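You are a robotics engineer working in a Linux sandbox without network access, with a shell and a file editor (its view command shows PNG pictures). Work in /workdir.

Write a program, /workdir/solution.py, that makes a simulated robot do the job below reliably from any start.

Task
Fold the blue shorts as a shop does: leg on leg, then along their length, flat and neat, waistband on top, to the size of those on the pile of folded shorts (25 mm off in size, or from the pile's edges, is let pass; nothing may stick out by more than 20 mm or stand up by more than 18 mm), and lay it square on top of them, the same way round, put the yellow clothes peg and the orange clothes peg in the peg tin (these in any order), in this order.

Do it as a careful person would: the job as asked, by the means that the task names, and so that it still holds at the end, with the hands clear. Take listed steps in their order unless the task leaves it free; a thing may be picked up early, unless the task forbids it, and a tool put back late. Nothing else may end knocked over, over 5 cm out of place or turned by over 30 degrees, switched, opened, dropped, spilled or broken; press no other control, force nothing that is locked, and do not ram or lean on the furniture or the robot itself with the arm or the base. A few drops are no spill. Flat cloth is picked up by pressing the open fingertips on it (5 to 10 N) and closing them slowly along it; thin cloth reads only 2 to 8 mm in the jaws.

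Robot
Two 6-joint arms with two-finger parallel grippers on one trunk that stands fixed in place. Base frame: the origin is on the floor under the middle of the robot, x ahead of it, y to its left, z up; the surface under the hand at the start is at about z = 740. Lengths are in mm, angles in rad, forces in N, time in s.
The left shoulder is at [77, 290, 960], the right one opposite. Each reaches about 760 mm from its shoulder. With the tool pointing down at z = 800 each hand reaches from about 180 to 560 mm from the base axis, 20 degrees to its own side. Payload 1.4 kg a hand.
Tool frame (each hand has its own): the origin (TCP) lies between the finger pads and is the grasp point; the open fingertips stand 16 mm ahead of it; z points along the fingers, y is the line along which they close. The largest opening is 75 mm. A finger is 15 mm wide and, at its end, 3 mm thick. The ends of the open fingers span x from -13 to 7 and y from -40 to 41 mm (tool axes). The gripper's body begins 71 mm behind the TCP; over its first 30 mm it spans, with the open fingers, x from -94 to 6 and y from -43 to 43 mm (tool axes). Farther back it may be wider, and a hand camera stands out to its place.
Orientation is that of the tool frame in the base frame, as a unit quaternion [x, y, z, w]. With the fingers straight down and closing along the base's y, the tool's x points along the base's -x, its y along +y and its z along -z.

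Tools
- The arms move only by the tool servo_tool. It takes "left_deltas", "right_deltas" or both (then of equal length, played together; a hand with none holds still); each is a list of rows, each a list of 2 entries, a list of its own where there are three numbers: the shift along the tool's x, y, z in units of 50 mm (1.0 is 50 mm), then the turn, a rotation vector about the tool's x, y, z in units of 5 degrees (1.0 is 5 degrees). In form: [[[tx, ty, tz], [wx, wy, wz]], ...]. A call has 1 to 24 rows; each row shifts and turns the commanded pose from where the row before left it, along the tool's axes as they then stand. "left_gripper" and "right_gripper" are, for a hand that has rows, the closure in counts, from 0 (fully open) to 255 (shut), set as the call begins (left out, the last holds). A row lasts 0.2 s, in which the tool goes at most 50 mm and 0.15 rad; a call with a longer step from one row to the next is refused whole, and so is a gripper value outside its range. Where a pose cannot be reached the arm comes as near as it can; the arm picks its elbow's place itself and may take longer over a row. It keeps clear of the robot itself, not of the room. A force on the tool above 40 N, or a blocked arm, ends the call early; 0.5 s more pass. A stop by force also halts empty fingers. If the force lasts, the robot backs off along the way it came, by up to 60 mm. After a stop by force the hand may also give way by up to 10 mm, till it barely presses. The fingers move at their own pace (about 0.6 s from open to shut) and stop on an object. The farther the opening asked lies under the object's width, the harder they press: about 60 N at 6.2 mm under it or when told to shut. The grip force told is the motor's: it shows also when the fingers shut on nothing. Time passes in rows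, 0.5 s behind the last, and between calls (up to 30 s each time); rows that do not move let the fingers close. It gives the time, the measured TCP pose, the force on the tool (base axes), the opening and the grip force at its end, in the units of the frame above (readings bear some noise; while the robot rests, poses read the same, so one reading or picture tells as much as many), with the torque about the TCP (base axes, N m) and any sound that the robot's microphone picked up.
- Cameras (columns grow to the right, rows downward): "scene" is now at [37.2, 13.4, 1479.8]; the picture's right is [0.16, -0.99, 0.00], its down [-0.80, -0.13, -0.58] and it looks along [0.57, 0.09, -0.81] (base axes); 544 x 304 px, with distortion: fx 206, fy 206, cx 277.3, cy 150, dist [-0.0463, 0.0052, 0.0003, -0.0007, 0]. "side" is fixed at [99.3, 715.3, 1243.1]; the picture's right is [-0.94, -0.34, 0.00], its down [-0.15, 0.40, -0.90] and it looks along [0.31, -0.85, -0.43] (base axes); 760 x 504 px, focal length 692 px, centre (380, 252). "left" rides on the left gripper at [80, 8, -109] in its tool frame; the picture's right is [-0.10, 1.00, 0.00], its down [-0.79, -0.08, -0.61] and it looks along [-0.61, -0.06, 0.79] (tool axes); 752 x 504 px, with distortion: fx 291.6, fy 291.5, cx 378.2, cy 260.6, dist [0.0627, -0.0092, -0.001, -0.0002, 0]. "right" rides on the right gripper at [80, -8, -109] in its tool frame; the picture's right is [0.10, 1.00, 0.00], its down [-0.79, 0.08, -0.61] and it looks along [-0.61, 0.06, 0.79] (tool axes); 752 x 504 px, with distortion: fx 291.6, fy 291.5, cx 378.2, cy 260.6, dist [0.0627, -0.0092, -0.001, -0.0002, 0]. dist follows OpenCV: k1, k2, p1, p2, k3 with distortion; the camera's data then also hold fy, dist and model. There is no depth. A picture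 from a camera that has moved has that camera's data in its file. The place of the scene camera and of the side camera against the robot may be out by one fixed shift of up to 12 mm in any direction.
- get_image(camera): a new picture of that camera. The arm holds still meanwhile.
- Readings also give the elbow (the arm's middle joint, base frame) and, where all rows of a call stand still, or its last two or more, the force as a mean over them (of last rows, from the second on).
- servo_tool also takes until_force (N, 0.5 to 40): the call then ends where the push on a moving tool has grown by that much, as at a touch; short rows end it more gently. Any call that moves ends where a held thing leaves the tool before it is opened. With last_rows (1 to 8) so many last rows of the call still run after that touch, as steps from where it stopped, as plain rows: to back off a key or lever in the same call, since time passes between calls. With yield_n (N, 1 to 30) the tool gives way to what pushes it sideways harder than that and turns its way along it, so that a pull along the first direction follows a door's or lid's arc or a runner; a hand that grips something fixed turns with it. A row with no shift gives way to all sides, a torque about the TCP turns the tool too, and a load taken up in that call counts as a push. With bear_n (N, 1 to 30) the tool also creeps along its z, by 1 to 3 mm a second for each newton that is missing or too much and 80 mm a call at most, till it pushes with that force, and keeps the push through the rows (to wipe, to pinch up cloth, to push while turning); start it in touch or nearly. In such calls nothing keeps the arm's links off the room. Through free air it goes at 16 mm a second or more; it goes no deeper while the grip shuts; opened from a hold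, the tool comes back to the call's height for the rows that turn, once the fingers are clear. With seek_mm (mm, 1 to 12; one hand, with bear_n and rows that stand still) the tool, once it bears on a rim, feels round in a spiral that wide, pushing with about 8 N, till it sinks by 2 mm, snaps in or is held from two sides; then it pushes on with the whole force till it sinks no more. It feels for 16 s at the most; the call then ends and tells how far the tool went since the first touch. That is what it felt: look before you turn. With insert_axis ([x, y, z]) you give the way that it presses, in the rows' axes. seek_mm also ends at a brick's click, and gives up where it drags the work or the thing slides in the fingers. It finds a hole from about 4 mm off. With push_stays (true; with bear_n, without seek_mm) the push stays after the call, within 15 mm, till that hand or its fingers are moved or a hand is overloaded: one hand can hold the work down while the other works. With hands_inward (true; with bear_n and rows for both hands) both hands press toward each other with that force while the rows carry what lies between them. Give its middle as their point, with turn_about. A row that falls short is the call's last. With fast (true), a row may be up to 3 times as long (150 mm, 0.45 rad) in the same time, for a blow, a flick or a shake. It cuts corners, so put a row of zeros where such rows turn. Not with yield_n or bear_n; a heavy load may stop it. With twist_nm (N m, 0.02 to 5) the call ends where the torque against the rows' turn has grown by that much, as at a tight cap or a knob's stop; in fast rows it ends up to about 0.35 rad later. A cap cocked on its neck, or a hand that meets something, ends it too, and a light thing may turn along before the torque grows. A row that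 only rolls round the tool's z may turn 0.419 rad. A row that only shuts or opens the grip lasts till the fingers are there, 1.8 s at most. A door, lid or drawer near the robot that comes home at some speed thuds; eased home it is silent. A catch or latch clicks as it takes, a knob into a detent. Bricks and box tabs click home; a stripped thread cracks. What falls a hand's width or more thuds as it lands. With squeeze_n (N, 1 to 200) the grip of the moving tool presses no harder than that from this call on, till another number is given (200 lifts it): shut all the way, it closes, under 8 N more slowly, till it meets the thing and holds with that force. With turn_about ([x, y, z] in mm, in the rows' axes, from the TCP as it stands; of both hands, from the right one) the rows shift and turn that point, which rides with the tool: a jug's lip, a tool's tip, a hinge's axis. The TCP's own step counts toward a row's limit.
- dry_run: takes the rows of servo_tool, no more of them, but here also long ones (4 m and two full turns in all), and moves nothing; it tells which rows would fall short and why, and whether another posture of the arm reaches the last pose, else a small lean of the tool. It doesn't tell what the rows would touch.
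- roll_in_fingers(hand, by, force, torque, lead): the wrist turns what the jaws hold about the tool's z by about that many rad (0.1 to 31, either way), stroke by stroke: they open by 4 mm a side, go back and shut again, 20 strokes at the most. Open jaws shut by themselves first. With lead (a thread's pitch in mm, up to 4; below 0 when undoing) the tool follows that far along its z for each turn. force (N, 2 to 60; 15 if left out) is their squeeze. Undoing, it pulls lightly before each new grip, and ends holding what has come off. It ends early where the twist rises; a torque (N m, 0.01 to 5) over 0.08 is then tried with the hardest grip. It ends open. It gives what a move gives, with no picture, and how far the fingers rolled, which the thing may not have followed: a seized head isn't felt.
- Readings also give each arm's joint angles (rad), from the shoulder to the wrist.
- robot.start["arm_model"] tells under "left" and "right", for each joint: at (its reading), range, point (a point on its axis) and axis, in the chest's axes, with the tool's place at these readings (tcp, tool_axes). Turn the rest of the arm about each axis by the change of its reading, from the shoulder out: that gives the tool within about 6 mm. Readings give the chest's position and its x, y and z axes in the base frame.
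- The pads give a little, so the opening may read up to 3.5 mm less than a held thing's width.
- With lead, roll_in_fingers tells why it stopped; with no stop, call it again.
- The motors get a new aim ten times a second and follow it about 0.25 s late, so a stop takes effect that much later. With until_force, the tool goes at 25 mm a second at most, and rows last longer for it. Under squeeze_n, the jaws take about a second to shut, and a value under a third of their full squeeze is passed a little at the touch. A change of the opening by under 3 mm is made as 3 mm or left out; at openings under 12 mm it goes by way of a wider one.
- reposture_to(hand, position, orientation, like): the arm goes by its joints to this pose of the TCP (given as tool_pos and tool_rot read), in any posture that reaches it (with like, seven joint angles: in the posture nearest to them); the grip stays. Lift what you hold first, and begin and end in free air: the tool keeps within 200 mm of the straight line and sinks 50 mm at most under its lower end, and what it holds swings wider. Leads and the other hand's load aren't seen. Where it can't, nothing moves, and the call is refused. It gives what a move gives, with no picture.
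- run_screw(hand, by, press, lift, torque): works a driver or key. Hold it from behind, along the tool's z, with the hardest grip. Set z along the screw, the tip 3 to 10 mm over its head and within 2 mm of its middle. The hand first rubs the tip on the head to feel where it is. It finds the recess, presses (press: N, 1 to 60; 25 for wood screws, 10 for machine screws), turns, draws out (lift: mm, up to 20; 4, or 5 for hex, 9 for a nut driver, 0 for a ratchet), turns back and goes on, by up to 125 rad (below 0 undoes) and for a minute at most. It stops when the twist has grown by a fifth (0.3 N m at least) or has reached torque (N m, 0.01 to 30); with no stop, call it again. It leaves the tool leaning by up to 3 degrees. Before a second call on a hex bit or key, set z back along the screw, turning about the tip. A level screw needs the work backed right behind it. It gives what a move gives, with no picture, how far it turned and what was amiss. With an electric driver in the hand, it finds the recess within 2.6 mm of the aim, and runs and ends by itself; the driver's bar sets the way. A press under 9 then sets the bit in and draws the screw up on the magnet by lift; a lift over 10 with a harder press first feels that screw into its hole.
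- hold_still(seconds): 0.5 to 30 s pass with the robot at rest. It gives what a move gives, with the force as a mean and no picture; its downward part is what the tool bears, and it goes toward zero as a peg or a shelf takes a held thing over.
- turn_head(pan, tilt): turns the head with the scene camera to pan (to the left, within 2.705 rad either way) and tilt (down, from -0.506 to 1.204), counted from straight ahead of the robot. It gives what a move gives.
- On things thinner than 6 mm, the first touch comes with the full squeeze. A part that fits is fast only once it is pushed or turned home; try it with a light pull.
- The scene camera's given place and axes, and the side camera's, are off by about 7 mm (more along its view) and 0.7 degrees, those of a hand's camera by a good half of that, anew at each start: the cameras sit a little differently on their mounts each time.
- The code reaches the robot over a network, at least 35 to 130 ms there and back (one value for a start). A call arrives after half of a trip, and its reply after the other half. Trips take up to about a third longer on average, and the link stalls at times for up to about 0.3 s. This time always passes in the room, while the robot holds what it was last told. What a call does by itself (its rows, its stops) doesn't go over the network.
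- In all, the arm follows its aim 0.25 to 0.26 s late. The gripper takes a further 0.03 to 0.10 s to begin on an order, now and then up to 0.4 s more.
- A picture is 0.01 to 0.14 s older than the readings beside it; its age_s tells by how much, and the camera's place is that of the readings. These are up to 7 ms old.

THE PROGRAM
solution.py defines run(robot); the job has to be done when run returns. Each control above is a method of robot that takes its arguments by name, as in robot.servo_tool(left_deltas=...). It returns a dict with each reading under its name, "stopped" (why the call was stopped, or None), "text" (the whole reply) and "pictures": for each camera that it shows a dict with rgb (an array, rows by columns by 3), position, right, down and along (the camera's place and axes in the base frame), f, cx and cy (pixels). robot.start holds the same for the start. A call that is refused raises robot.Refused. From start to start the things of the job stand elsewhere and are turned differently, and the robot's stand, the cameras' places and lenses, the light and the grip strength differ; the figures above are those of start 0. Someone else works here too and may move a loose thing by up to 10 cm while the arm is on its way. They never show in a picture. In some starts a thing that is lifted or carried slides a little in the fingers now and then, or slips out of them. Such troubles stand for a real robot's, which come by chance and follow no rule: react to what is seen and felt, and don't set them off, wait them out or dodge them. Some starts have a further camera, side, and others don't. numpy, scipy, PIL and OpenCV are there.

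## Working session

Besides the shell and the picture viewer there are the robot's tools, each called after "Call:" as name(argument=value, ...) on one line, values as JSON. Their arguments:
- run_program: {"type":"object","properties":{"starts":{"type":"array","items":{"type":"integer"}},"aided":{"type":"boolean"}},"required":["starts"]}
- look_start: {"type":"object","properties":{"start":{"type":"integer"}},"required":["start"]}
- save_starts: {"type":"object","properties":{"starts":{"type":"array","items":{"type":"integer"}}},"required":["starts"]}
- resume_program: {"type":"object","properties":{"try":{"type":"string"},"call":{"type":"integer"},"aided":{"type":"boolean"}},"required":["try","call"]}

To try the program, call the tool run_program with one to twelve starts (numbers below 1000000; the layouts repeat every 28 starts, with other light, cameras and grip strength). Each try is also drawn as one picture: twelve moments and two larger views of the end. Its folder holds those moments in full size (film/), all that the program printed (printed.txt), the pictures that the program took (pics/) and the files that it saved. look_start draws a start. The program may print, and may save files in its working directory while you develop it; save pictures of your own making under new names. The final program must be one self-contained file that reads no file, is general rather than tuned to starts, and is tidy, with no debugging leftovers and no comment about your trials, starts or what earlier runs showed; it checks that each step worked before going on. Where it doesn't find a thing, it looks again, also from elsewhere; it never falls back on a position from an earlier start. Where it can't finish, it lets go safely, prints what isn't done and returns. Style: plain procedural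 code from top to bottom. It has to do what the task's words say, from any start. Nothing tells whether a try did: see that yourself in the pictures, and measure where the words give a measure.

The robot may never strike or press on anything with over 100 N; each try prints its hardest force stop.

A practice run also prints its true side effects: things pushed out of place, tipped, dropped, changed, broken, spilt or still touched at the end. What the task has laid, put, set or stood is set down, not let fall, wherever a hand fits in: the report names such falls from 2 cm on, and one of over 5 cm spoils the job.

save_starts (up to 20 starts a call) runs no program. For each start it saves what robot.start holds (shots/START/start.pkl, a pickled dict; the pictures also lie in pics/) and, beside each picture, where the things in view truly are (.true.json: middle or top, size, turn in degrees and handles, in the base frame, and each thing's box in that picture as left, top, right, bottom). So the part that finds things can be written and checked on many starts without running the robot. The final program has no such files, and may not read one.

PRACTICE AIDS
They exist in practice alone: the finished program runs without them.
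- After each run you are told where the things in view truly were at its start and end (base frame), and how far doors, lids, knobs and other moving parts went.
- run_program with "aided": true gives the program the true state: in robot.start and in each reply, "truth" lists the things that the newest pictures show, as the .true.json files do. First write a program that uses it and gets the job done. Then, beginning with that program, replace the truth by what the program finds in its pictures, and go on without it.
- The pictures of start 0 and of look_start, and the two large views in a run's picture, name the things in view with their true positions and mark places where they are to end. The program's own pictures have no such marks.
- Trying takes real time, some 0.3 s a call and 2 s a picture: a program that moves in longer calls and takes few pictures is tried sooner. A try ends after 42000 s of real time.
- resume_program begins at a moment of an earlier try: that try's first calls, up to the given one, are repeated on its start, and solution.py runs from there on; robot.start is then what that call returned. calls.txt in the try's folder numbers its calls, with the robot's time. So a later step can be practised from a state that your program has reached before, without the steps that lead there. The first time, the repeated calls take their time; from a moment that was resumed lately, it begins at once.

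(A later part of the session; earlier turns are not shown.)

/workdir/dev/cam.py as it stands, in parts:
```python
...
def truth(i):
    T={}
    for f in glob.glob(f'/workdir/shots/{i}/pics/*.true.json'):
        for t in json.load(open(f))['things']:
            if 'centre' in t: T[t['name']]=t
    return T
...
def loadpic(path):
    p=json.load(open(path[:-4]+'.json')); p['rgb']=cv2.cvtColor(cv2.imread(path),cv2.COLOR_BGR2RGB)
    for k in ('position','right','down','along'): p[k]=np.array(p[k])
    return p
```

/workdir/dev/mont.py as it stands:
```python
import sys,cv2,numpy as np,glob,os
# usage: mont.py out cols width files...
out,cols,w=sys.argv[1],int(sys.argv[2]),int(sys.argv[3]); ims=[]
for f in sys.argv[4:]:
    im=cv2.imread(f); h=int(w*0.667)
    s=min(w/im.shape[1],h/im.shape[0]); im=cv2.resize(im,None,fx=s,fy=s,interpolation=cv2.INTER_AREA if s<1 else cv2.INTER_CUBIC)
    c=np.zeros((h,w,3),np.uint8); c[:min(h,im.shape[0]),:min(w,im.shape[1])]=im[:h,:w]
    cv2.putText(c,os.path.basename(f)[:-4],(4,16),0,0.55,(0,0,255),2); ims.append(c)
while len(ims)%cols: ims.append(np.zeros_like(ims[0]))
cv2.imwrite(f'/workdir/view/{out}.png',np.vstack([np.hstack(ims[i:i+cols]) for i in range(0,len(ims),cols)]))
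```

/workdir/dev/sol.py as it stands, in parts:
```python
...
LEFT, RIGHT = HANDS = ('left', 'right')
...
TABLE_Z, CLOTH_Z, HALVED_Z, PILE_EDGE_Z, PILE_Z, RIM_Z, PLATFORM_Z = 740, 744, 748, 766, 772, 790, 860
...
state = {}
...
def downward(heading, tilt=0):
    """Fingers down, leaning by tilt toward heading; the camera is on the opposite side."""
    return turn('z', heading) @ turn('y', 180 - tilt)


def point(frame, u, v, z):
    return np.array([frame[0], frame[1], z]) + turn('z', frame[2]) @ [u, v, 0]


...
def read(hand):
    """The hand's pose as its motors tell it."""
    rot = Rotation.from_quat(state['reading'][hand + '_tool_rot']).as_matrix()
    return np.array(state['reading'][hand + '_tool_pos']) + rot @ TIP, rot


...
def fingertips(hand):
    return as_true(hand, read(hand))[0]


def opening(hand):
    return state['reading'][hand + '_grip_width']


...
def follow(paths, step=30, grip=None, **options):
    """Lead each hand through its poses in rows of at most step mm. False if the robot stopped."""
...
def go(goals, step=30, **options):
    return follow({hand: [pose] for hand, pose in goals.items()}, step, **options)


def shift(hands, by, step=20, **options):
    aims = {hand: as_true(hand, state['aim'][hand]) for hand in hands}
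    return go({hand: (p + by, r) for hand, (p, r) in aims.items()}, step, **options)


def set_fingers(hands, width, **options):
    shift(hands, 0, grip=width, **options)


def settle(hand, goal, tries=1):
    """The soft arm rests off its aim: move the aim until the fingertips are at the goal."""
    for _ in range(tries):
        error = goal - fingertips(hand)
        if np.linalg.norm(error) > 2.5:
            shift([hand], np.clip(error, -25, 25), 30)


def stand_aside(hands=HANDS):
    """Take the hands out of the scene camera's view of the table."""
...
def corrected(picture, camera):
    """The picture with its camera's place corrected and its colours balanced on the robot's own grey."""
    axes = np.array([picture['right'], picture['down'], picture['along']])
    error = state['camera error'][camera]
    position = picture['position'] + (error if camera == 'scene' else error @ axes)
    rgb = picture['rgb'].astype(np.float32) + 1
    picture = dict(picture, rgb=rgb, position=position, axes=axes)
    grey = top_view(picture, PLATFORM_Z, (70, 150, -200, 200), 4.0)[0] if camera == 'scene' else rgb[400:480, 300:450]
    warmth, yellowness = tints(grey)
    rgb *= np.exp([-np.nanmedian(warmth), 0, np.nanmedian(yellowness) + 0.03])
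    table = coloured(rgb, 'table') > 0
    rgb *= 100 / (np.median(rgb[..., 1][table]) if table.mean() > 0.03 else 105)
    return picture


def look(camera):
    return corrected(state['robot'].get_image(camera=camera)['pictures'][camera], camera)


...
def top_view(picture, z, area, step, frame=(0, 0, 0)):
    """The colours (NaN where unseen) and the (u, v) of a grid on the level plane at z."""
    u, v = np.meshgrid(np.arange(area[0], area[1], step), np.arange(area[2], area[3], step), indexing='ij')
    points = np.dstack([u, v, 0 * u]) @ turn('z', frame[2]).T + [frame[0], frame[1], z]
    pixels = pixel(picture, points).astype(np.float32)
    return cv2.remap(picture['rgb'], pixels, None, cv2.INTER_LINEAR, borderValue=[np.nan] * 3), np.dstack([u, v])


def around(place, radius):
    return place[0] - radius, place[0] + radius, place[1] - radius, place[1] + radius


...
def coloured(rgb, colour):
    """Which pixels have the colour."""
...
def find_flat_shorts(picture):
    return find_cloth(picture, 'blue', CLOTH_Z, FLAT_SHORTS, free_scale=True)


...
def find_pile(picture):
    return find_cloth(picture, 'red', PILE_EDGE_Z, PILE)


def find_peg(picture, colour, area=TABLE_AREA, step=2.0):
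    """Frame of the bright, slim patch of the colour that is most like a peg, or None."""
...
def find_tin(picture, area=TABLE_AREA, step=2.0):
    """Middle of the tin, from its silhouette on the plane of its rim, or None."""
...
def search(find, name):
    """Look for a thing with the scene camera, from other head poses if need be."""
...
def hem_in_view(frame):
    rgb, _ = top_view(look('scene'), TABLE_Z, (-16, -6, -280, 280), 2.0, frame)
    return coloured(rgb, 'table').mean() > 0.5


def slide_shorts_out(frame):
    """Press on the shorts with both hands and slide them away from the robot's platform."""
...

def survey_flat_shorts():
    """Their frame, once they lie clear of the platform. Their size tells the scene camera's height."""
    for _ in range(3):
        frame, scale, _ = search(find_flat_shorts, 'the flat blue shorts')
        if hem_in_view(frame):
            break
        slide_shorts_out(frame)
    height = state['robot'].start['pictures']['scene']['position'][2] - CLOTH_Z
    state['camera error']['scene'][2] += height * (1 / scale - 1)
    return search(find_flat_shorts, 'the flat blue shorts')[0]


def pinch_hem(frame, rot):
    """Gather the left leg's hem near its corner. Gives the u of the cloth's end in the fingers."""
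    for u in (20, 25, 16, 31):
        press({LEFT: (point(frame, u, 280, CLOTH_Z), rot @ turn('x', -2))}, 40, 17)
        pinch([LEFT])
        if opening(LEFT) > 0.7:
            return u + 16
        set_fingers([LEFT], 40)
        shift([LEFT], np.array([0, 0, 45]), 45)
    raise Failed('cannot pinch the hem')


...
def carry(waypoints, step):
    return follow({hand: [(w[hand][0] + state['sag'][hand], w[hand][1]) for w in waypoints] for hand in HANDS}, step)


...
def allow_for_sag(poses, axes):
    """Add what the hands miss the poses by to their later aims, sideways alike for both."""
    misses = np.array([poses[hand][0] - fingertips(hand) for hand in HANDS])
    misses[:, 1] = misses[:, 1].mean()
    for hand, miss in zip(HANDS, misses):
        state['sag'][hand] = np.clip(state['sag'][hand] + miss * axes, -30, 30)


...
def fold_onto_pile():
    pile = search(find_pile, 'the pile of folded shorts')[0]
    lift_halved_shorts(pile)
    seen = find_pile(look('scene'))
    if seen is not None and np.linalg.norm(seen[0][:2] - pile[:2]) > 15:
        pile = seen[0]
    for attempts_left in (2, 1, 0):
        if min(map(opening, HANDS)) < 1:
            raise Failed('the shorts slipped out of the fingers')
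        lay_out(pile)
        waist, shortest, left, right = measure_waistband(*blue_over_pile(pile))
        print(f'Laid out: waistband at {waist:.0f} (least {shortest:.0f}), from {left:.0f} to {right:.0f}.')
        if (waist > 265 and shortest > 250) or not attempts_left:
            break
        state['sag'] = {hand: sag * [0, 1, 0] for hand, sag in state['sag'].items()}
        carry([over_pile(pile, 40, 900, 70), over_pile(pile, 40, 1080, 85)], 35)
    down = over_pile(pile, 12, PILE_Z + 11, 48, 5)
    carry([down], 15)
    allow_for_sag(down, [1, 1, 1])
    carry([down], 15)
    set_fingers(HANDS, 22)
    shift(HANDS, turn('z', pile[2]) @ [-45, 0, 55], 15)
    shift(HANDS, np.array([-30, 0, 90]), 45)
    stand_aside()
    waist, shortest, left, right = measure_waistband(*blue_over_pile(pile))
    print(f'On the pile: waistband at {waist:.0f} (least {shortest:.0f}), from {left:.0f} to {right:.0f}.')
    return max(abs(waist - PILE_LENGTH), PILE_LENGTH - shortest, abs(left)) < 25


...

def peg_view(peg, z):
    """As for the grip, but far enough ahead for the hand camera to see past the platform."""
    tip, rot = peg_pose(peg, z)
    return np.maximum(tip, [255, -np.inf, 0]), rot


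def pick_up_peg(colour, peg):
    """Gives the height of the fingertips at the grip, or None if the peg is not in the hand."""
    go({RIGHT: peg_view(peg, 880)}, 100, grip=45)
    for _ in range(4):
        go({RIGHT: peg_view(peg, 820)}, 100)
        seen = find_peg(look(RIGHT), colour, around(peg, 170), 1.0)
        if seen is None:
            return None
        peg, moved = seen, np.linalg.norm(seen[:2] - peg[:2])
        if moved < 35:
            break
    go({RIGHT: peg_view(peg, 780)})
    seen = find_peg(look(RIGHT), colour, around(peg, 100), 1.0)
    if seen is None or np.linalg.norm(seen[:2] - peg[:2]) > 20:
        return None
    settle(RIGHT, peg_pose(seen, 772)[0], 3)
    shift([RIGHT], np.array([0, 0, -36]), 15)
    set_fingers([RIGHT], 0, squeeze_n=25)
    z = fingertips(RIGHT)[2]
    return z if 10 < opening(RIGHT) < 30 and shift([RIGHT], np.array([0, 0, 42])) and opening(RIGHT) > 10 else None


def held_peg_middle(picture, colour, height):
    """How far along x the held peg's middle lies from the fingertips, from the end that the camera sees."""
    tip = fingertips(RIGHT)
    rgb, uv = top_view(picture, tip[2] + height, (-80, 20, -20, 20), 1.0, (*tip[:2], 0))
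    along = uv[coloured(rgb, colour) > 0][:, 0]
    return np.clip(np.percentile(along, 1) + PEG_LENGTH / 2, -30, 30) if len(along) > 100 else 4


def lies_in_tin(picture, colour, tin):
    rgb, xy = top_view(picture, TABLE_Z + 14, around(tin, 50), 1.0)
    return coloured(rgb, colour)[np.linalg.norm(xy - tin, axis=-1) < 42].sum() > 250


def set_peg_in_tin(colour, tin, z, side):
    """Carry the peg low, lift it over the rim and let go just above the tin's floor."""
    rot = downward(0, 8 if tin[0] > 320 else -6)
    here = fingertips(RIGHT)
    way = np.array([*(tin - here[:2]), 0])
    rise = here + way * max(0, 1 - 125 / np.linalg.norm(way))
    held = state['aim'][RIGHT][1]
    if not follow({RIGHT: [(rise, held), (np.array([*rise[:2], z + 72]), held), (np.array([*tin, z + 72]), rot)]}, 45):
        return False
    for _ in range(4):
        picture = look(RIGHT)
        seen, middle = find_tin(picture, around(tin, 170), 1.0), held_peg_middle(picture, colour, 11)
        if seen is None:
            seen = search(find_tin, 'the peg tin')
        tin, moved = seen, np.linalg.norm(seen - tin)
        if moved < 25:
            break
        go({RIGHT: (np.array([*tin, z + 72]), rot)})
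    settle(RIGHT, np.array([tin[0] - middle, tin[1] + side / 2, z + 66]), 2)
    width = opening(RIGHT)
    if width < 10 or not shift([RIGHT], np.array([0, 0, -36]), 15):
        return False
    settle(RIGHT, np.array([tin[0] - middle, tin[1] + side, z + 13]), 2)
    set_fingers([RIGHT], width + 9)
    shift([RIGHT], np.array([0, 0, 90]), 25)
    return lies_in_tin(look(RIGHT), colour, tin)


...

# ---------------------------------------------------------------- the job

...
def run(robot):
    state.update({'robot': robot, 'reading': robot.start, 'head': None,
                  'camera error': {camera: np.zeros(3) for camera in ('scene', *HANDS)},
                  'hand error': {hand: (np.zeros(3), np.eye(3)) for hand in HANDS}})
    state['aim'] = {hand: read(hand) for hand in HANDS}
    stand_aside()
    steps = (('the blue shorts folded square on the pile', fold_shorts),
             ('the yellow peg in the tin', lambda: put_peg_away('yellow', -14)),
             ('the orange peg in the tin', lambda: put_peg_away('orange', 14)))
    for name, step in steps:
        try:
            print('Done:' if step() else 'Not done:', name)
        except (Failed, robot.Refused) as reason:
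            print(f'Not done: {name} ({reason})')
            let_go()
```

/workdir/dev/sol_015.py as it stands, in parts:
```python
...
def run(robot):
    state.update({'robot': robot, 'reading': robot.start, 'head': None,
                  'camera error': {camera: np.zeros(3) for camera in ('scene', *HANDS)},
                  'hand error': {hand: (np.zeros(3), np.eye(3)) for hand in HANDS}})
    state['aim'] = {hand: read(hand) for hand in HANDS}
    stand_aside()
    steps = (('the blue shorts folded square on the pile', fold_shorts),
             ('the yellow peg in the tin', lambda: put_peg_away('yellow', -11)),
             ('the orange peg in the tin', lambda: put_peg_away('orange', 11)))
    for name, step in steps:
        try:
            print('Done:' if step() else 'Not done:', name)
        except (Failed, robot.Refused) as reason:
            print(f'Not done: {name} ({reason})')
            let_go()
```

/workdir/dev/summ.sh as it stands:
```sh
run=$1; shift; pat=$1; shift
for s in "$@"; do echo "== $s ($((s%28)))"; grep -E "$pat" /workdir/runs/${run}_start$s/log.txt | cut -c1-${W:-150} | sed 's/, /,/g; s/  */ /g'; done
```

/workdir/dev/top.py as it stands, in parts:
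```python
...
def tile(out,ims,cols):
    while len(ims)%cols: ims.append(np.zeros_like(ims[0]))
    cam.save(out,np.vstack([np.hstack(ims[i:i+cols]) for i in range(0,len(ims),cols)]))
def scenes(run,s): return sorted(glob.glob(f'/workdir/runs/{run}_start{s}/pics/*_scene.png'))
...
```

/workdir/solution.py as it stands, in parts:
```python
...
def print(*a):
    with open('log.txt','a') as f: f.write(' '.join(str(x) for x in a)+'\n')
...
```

View /workdir/view/t.png

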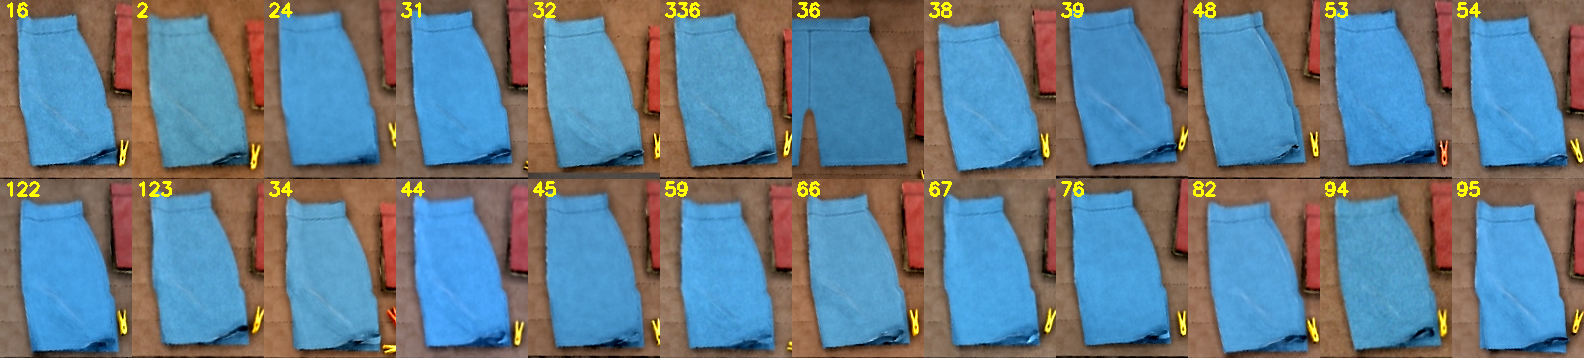

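```bash
cd /workdir/dev; python3 - <<'E'
import glob,cam,top,sol as S,numpy as np,cv2
ims=[]
for s,k in ((0,'A'),(13,'B'),(22,'C'),(18,'C'),(20,'C'),(27,'D'),(19,'D'),(12,'D')):
    fs=[f for f in sorted(glob.glob(f'/workdir/runs/008_start{s}/pics/*.png')) if '/000_' not in f]
    i=next(i for i,f in enumerate(fs) if 'left' in f); f=next(f for f in fs[i:] if 'scene' in f)
    c=np.array(cam.truth(s)['blue shorts']['own_corners'])[:2,:2].mean(0)
    p=cam.loadpic(f); p['axes']=np.array([p['right'],p['down'],p['along']]); p['rgb']=p['rgb'].astype(np.float32)
    im=np.nan_to_num(S.top_view(p,748,(-50,520,-370,50),2.2,(*c,0))[0][::-1,::-1]); g=np.median(im[...,1])
    im=((im/g-1)*1.8*120+120).clip(0,255).astype(np.uint8).copy(); cv2.putText(im,f'{s} {k}',(4,16),0,0.6,(255,255,0),2); ims.append(im)
top.tile('t',ims,8)
E
```

```text
Traceback (most recent call last):
  File "<stdin>", line 5, in <module>
StopIteration
```

View /workdir/view/t.png

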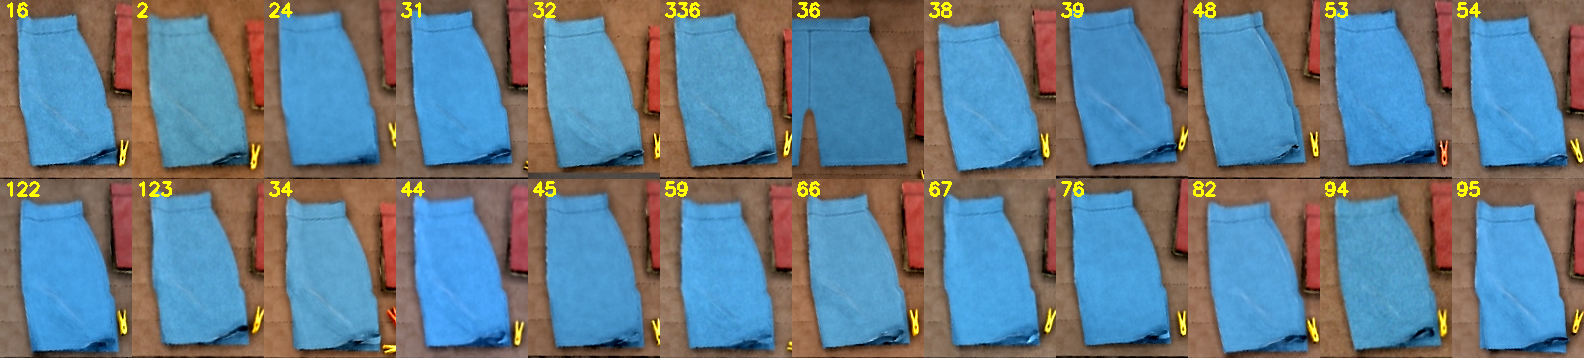

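```bash
cd /workdir/dev; python3 - <<'E'
import glob,cam,top,sol as S,numpy as np,cv2
ims=[]
for run in ('008','009'):
  for s,k in ((0,'A'),(5,'A'),(13,'B'),(22,'C'),(18,'C'),(20,'C'),(27,'D'),(19,'D'),(12,'D')):
    fs=[f for f in sorted(glob.glob(f'/workdir/runs/{run}_start{s}/pics/*.png')) if '/000_' not in f]
    try: i=next(i for i,f in enumerate(fs) if 'left' in f); f=next(f for f in fs[i:] if 'scene' in f)
    except StopIteration: continue
    c=np.array(cam.truth(s)['blue shorts']['own_corners'])[:2,:2].mean(0)
    p=cam.loadpic(f); p['axes']=np.array([p['right'],p['down'],p['along']]); p['rgb']=p['rgb'].astype(np.float32)
    im=np.nan_to_num(S.top_view(p,748,(-50,520,-370,50),2.4,(*c,0))[0][::-1,::-1]); g=np.median(im[...,1])
    im=((im/g-1)*1.8*120+120).clip(0,255).astype(np.uint8).copy(); cv2.putText(im,f'{run} {s} {k}',(4,16),0,0.5,(255,255,0),2); ims.append(im)
print(len(ims)); top.tile('t',ims,9)
E
grep -c "'C'" /workdir/runs/00[89]_start22/solution.py
```

```text
9
/workdir/runs/008_start22/solution.py:4
/workdir/runs/009_start22/solution.py:4
```

View /workdir/view/t.png

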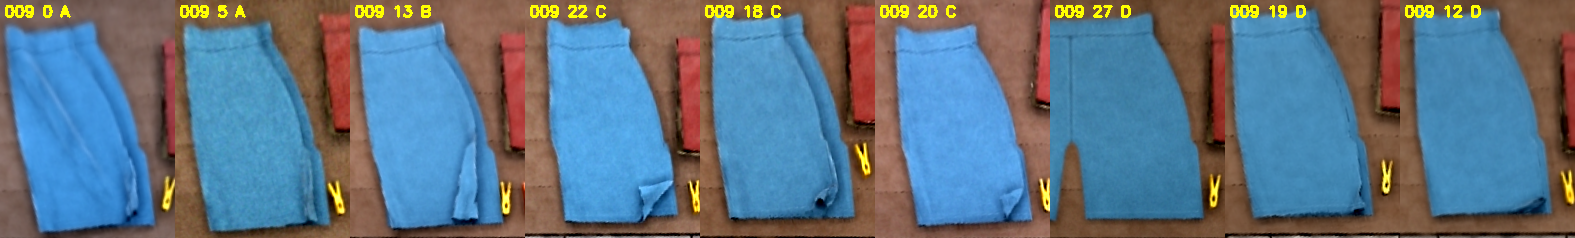

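```bash
cd /workdir/dev; W=170 ./summ.sh 017 '^pick|^  set|held mid|^Stopped|!!' 143 142 151 144 148 163 146 166 150 156| sed 's/(the readings.*//' | cut -c1-130; grep -B14 -A6 -n 'stop' /workdir/runs/017_start142/calls.txt | head -40; python3 mont.py t 4 400 $(for s in 142 143; do ls /workdir/runs/017_start$s/pics/*right.png | tail -8; done)
```

```text
== 143 (3)
pick yellow [ 248.5 -191. 70.4] 740.4941923270115 t=83 | r [ 239 -180 766] d=[ 1 -4 -5] Fz=-2 w=19.7
 held middle -5
Stopped: stopped in row 1 (right hand): the force on the tool passed its limit at 62 N 
 set True [ 404. -324.] [ 413. -342. 753.] [ 412. -338. 765.]
pick orange [ 384.8 -195.3 6.5] 744.9738304293936 t=108 | r [ 388 -189 762] d=[ -4 -2 -13] Fz=-3 w=20.2
 held middle -15
 set True [ 412. -334.] [ 378. -300. 756.] [ 378. -320. 765.]
== 142 (2)
pick yellow [283.4 -31.5 -7.3] 744.4734593889307 t=89 | r [283 -34 757] d=[ -3 -1 -11] Fz=-3 w=20.0
 held middle -5
Stopped: stopped in row 1 (right hand): the force on the tool passed its limit at 78 N 
 set True [ 348. -246.] [ 352. -256. 752.] [ 351. -244. 765.]
pick orange [ 253.3 -144.1 14.2] 743.7854240041452 t=112 | r [ 243 -148 765] d=[-4 -1 -9] Fz=-3 w=18.9
 held middle -1
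 set True [ 348. -246.] [ 353. -231. 752.] [ 350. -243. 765.]
== 151 (11)
pick yellow [ 379.9 -195.3 -17.3] 742.0106667546845 t=88 | r [ 380 -193 759] d=[ -4 -4 -11] Fz=-4 w=18.9
 held middle -9
 set True [ 404. -394.] [ 401. -391. 752.] [ 397. -384. 765.]
pick orange [ 407.4 -307.4 -16.6] 742.0559732165872 t=109 | r [ 406 -306 762] d=[ -4 -5 -10] Fz=-4 w=19.5
 held middle -12
 set True [ 396. -388.] [ 398. -374. 753.] [ 399. -389. 765.]
== 144 (4)
pick yellow [ 275.1 -160.4 -1.1] 742.2756862627535 t=82 | r [ 264 -159 764] d=[-4 -3 -8] Fz=-2 w=19.5
 held middle -1
 set True [ 264. -348.] [ 262. -362. 752.] [ 269. -350. 765.]
pick orange [ 240.2 -225.3 -6.9] 742.2915113283057 t=104 | r [ 235 -222 768] d=[-4 -1 -5] Fz=-3 w=19.2
 held middle -1
 set True [ 272. -356.] [ 267. -334. 752.] [ 269. -348. 765.]
== 148 (8)
 !! ] [[14.17,0.03],[2.95,0.02]]
 !! [[28.41,0.02],[0.0,0.0]]
pick yellow [ 216.6 -164. 7. ] 744.0952944367868 t=101 | r [ 198 -158 775] d=[-15 -3 -8] Fz=-3 w=19.2
 held middle 2
 set True [ 230. -368.] [ 231. -381. 752.] [ 238. -371. 765.]
pick orange [ 255.8 -275. 7.5] 742.8081366636118 t=123 | r [ 252 -270 770] d=[-12 3 -10] Fz=-3 w=19.8
 held middle -1
 set True [ 238. -378.] [ 238. -359. 753.] [ 240. -369. 765.]
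== 163 (23)
pick yellow [310.8 -76.1 -6. ] 742.8668114013586 t=88 | r [308 -81 761] d=[-3 1 -8] Fz=-2 w=19.8
 held middle 2
 set True [ 246. -276.] [ 248. -300. 752.] [ 256. -287. 765.]
pick orange [ 244.6 -160.5 -72.8] 742.9741781174554 t=109 | r [ 243 -160 768] d=[-1 -2 -6] Fz=-3 w=19.8
 held middle 1
 set True [ 254. -286.] [ 254. -276. 753.] [ 256. -286. 765.]
== 146 (6)
pick yellow [ 297.1 -161.5 -84.7] 741.9717954468542 t=96 | r [ 293 -166 769] d=[-4 -2 -8] Fz=-4 w=18.0
 held middle -3
 set True [ 358. -328.] [ 374. -352. 752.] [ 367. -338. 765.]
pick orange [ 388.4 -161.2 28.5] 742.9322006839909 t=121 | r [ 390 -170 762] d=[ -5 -1 -10] Fz=-2 w=19.2
 held middle -5
 set True [ 366. -336.] [ 371. -331. 753.] [ 369. -338. 765.]
== 166 (26)
pick yellow [ 351.7 -194.3 16.1] 741.5131526678203 t=95 | r [ 355 -199 763] d=[-2 -2 -8] Fz=-3 w=19.1
 held middle -7
 set True [ 380. -372.] [ 387. -384. 752.] [ 388. -373. 765.]
pick orange [ 313.5 -263.1 14. ] None t=111 | r [ 312 -262 788] d=[-2 2 8] Fz=2 w=45.0
pick orange [ 386.1 -282.3 12.1] 741.1295165572586 t=127 | r [ 380 -284 765] d=[-6 -2 -9] Fz=-3 w=18.7
 held middle -4
 set True [ 384. -376.] [ 395. -362. 753.] [ 389. -373. 765.]
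== 150 (10)
pick yellow [ 381.8 -182.1 5.4] 738.903287476058 t=88 | r [ 356 -195 764] d=[-5 -1 -8] Fz=-2 w=16.5
 held middle 2
 held middle 8
 set True [ 452. -288.] [ 441. -301. 752.] [ 441. -290. 765.]
pick orange [ 326.9 -255.6 1.3] 743.7911979173957 t=111 | r [ 312 -255 768] d=[-2 1 -7] Fz=-2 w=18.7
 held middle -5
 set True [ 450. -288.] [ 435. -275. 752.] [ 441. -292. 765.]
== 156 (16)
pick yellow [ 345.3 -136. -8.1] 746.6918657892261 t=89 | r [ 357 -110 764] d=[ -9 -3 -13] Fz=-3 w=21.1
 held middle -17
 set True [ 424. -338.] [ 415. -337. 752.] [ 416. -338. 765.]
pick orange [ 449.8 -218.9 25. ] 745.2717202026415 t=111 | r [ 453 -204 757] d=[ -9 -1 -18] Fz=-3 w=20.8
 held middle -13
 set True [ 416. -342.] [ 423. -315. 753.] [ 424. -333. 765.]
```

View /workdir/view/t.png

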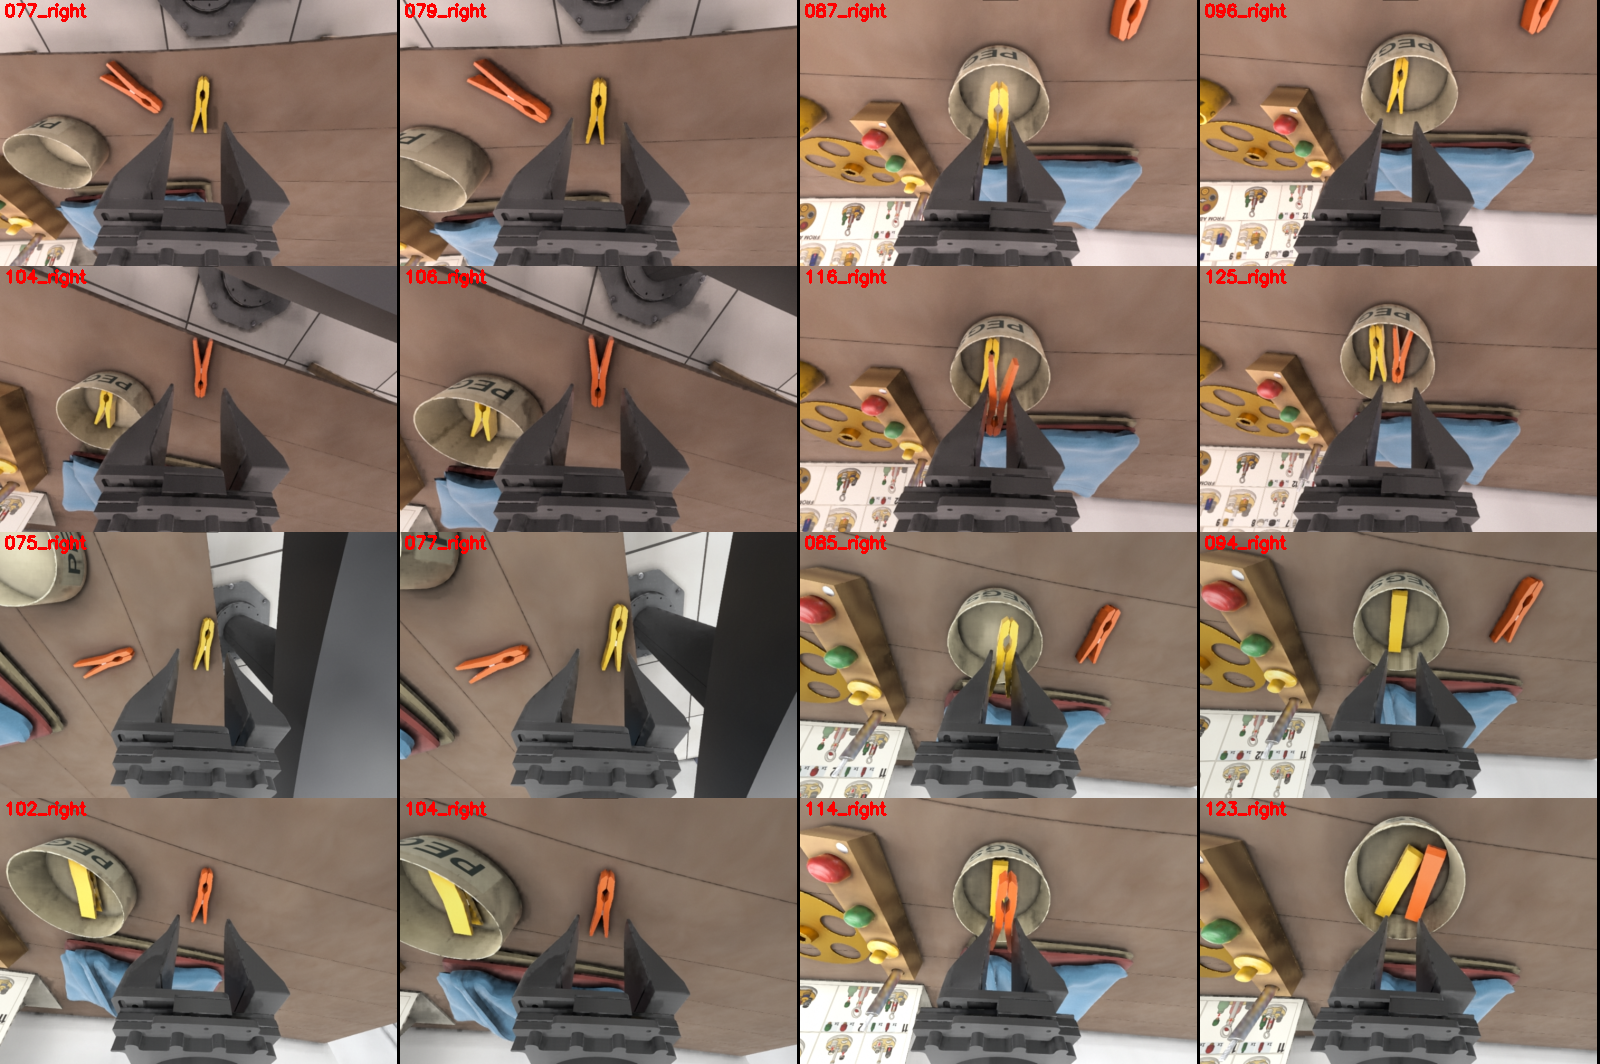

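```bash
cd /workdir/dev; python3 - <<'E'
import cam,glob,numpy as np,cv2,sol as S,top
S.state['camera error']={'scene':np.zeros(3)}
for run,s in (('017',148),('015',36),('014',8),('017',155),('017',149)):
    out=[]
    for f in top.scenes(run,s)[1:5]:
        p=S.corrected(cam.loadpic(f),'scene'); r=S.find_flat_shorts(p)
        if r is None: out.append(None); continue
        rgb,_=S.top_view(p,740,(-16,-6,-280,280),2.0,r[0]); out.append((r[0].round().tolist(),round(r[1],3),float(S.coloured(rgb,'table').mean().round(2))))
    print(s,out)
s=open('sol.py').read()
def rep(a,b,n=1):
    global s
    assert s.count(a)==n,(s.count(a),a)
    s=s.replace(a,b)
def between(a,b,new):
    global s
    i=s.index(a); j=s.index(b,i)
    s=s[:i]+new+s[j:]
rep("shift([hand], np.clip(error, -25, 25), 30)","shift([hand], np.clip(error, -25, 25), 8)")
rep("""    shift([RIGHT], np.array([0, 0, -36]), 15)
    set_fingers([RIGHT], 0, squeeze_n=25)""","""    shift([RIGHT], np.array([0, 0, -36]), 8)
    set_fingers([RIGHT], 0, squeeze_n=25)""")
between("def set_peg_in_tin(","# ---------------------------------------------------------------- the job",'''def holds_peg():
    return 10 < opening(RIGHT) < 30


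def set_peg_down(z):
    """Lower the fingertips slowly to z, let go and rise."""
    settle(RIGHT, np.array([*fingertips(RIGHT)[:2], z + 25]))
    for _ in range(2):
        shift([RIGHT], np.array([0, 0, np.clip(z - fingertips(RIGHT)[2], -30, 0)]), 6)
    set_fingers([RIGHT], opening(RIGHT) + 9)
    shift([RIGHT], np.array([0, 0, 90]), 15)


def set_peg_in_tin(colour, tin, z, side):
    """Carry the peg low, lift it over the rim and let go just above the tin's floor."""
    rot = downward(0, 8 if tin[0] > 320 else -6)
    here = fingertips(RIGHT)
    way = np.array([*(tin - here[:2]), 0])
    rise = here + way * max(0, 1 - 125 / np.linalg.norm(way))
    held = state['aim'][RIGHT][1]
    if not follow({RIGHT: [(rise, held), (np.array([*rise[:2], z + 80]), held), (np.array([*tin, z + 80]), rot)]}, 45):
        return False
    for _ in range(4):
        picture = look(RIGHT)
        seen = find_tin(picture, around(tin, 170), 1.0)
        if seen is None or not holds_peg():
            return False
        if np.linalg.norm(seen - tin) < 25:
            break
        tin = seen
        go({RIGHT: (np.array([*tin, z + 80]), rot)})
    settle(RIGHT, np.array([seen[0] - held_peg_middle(picture, colour), seen[1] + side, z + 60]), 3)
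    set_peg_down(z + 17)
    return lies_in_tin(look(RIGHT), colour, seen)


def put_peg_away(colour, side):
    for _ in range(5):
        tin = search(find_tin, 'the peg tin')
        if lies_in_tin(look('scene'), colour, tin):
            return True
        peg = search(lambda picture: find_peg(picture, colour), f'the {colour} peg')
        z = pick_up_peg(colour, peg)
        above = state['aim'][RIGHT]
        done = z is not None and set_peg_in_tin(colour, tin, z, side)
        if state['gripping'] and holds_peg():
            go({RIGHT: (above[0] + [0, 0, 40], above[1])})
            set_peg_down((z or TABLE_Z) + 5)
        shift([RIGHT], np.array([0, 0, max(890 - fingertips(RIGHT)[2], 0)]), 45)
        stand_aside([RIGHT])
        if done:
            return True
    return False


''')
rep("""def holds_peg():
    return 10 < opening(RIGHT) < 30


""","")
rep("def peg_view(peg, z):","""def holds_peg():
    return 10 < opening(RIGHT) < 30 and state['reading']['right_gripper_force'] > 5


def peg_view(peg, z):""")
rep("if state['gripping'] and holds_peg():","if holds_peg():")
rep("return z if 10 < opening(RIGHT) < 30 and shift([RIGHT], np.array([0, 0, 42])) and opening(RIGHT) > 10 else None","return z if holds_peg() and shift([RIGHT], np.array([0, 0, 42])) and holds_peg() else None")
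rep("def held_peg_middle(picture, colour, height):","def held_peg_middle(picture, colour):")
rep("tip[2] + height","tip[2] + 15")
rep("put_peg_away('yellow', -14)","put_peg_away('yellow', -11)")
rep("put_peg_away('orange', 14)","put_peg_away('orange', 11)")
between("def survey_flat_shorts():","def pinch_hem(",'''def survey_flat_shorts():
    """Their frame, once they lie clear of the platform. Their size tells the scene camera's height."""
    scale = search(find_flat_shorts, 'the flat blue shorts')[1]
    height = state['robot'].start['pictures']['scene']['position'][2] - CLOTH_Z
    state['camera error']['scene'][2] += height * (1 / scale - 1)
    for slides_left in (2, 1, 0):
        frame = search(find_flat_shorts, 'the flat blue shorts')[0]
        if hem_in_view(frame) or not slides_left:
            return frame
        slide_shorts_out(frame)


''')
rep("""    carry([down], 15)
    allow_for_sag(down, [1, 1, 1])
    carry([down], 15)
""","""    carry([down], 12)
    for _ in range(2):
        allow_for_sag(down, [1, 1, 1])
        carry([down], 12)
""")
rep("miss * axes, -30, 30)","miss * axes, -40, 40)")
open('sol.py','w').write(s)
E
grep -n "gripper_force" mock.py | head -3
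```

```text
148 [([163.0, 212.0, 0.0], np.float64(0.998), 0.0), ([163.0, 213.0, 0.0], np.float64(0.998), 0.0), ([266.0, 220.0, 0.0], np.float64(0.983), 0.99), ([266.0, 220.0, 0.0], np.float64(0.983), 1.0)]
36 [([163.0, 199.0, 1.0], np.float64(0.992), 0.0), ([163.0, 200.0, 1.0], np.float64(0.992), 0.0), ([264.0, 205.0, 1.0], np.float64(0.976), 1.0), ([264.0, 206.0, 1.0], np.float64(0.977), 1.0)]
8 []
155 [([203.0, 217.0, 1.0], np.float64(1.004), 1.0), ([203.0, 217.0, 1.0], np.float64(1.004), 1.0), ([257.0, 220.0, 1.0], np.float64(0.99), 1.0), ([257.0, 220.0, 1.0], np.float64(0.99), 1.0)]
149 [([235.0, 210.0, 0.0], np.float64(1.023), 1.0), ([235.0, 210.0, 0.0], np.float64(1.023), 1.0), ([262.0, 205.0, 1.0], np.float64(1.014), 0.96), ([263.0, 206.0, 1.0], np.float64(1.013), 0.96)]
```

```bash
cd /workdir/dev; cat > reg.py <<'E'
"""perception regression on the first head view of aided runs and on the end views"""
import sys,glob,re,numpy as np,cam,top,sol as S,warnings
from multiprocessing import Pool
warnings.simplefilter('ignore')
def one(d):
    S.state['camera error']={c:np.zeros(3) for c in ('scene','left','right')}
    s=int(d.split('start')[1]); T=cam.truth(s%28); fs=sorted(glob.glob(d+'/pics/*_scene.png'))
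    if len(fs)<2: return ''
    p=S.corrected(cam.loadpic(fs[1]),'scene'); o=f'{d[-13:]:14s}'
    c=np.array(T['blue shorts']['own_corners'])[:2,:2].mean(0); r=S.find_flat_shorts(p)
    if r is None: return o+' NO SHORTS'
    e=r[0][:2]-c; o+=f' e={e.round()} h={r[0][2]:.1f} s={r[1]:.3f}'
    def cmp(n,f):
        t=T.get(n)
        if f is None: return ' NONE:'+n
        if t is None: return ' -'
        if 'shorts' in n: f=S.point(f[0],139,-158,0)
        x=f[:2]-t['centre'][:2]-e; return f' {x.round().astype(int)}'+('!!' if np.linalg.norm(x)>25 else '')
    o+=cmp('folded red shorts',S.find_pile(p))+cmp('peg tin',S.find_tin(p))+''.join(cmp(k+' clothes peg',S.find_peg(p,k)) for k in ('yellow','orange'))
    return o
if __name__=='__main__':
    R=Pool(4).map(one,sorted(sum([glob.glob(f'/workdir/runs/{a}_start*') for a in sys.argv[1:]],[])))
    print(len(R),'runs'); print('\n'.join(r for r in R if '!!' in r or 'NO' in r)); print('\n'.join(R[-12:]))
E
python3 reg.py 013 015 016 017
```

```text
48 runs

/017_start142  e=[-6.  3.] h=-0.3 s=1.003 [-1 -6] [-3 -4] [-3 -1] [-1 -3]
/017_start143  e=[-1. 11.] h=1.0 s=1.001 [4 8] [4 8] [6 1] [1 4]
/017_start144  e=[-4. -3.] h=0.0 s=0.987 [-2  4] [-1  4] [1 5] [-1  4]
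/017_start146  e=[17. -6.] h=-0.0 s=0.985 [-4  6] [-1  7] [2 4] [-2  6]
/017_start148  e=[-2.  2.] h=0.2 s=0.998 [3 0] [1 2] [9 2] [0 2]
/017_start149  e=[20.  0.] h=0.0 s=1.023 [  8 -11] [-2 -9] [-4 -5] [ 0 -6]
/017_start150  e=[ 3. -6.] h=0.6 s=0.994 [6 4] [4 2] [2 2] [3 2]
/017_start151  e=[ 7. -1.] h=0.1 s=0.998 [0 1] [0 1] [-1  3] [1 3]
/017_start155  e=[-12.   7.] h=0.8 s=1.004 [5 4] [6 0] [3 0] [4 0]
/017_start156  e=[-20.   0.] h=0.1 s=0.990 - [1 5] [1 3] [0 4]
/017_start163  e=[-8.  9.] h=0.6 s=1.012 [ 7 -2] [ 3 -4] [ 4 -2] [ 5 -4]
/017_start166  e=[3. 3.] h=-0.1 s=1.012 [ 2 -6] [-2 -6] [-1 -4] [-2 -4]
```

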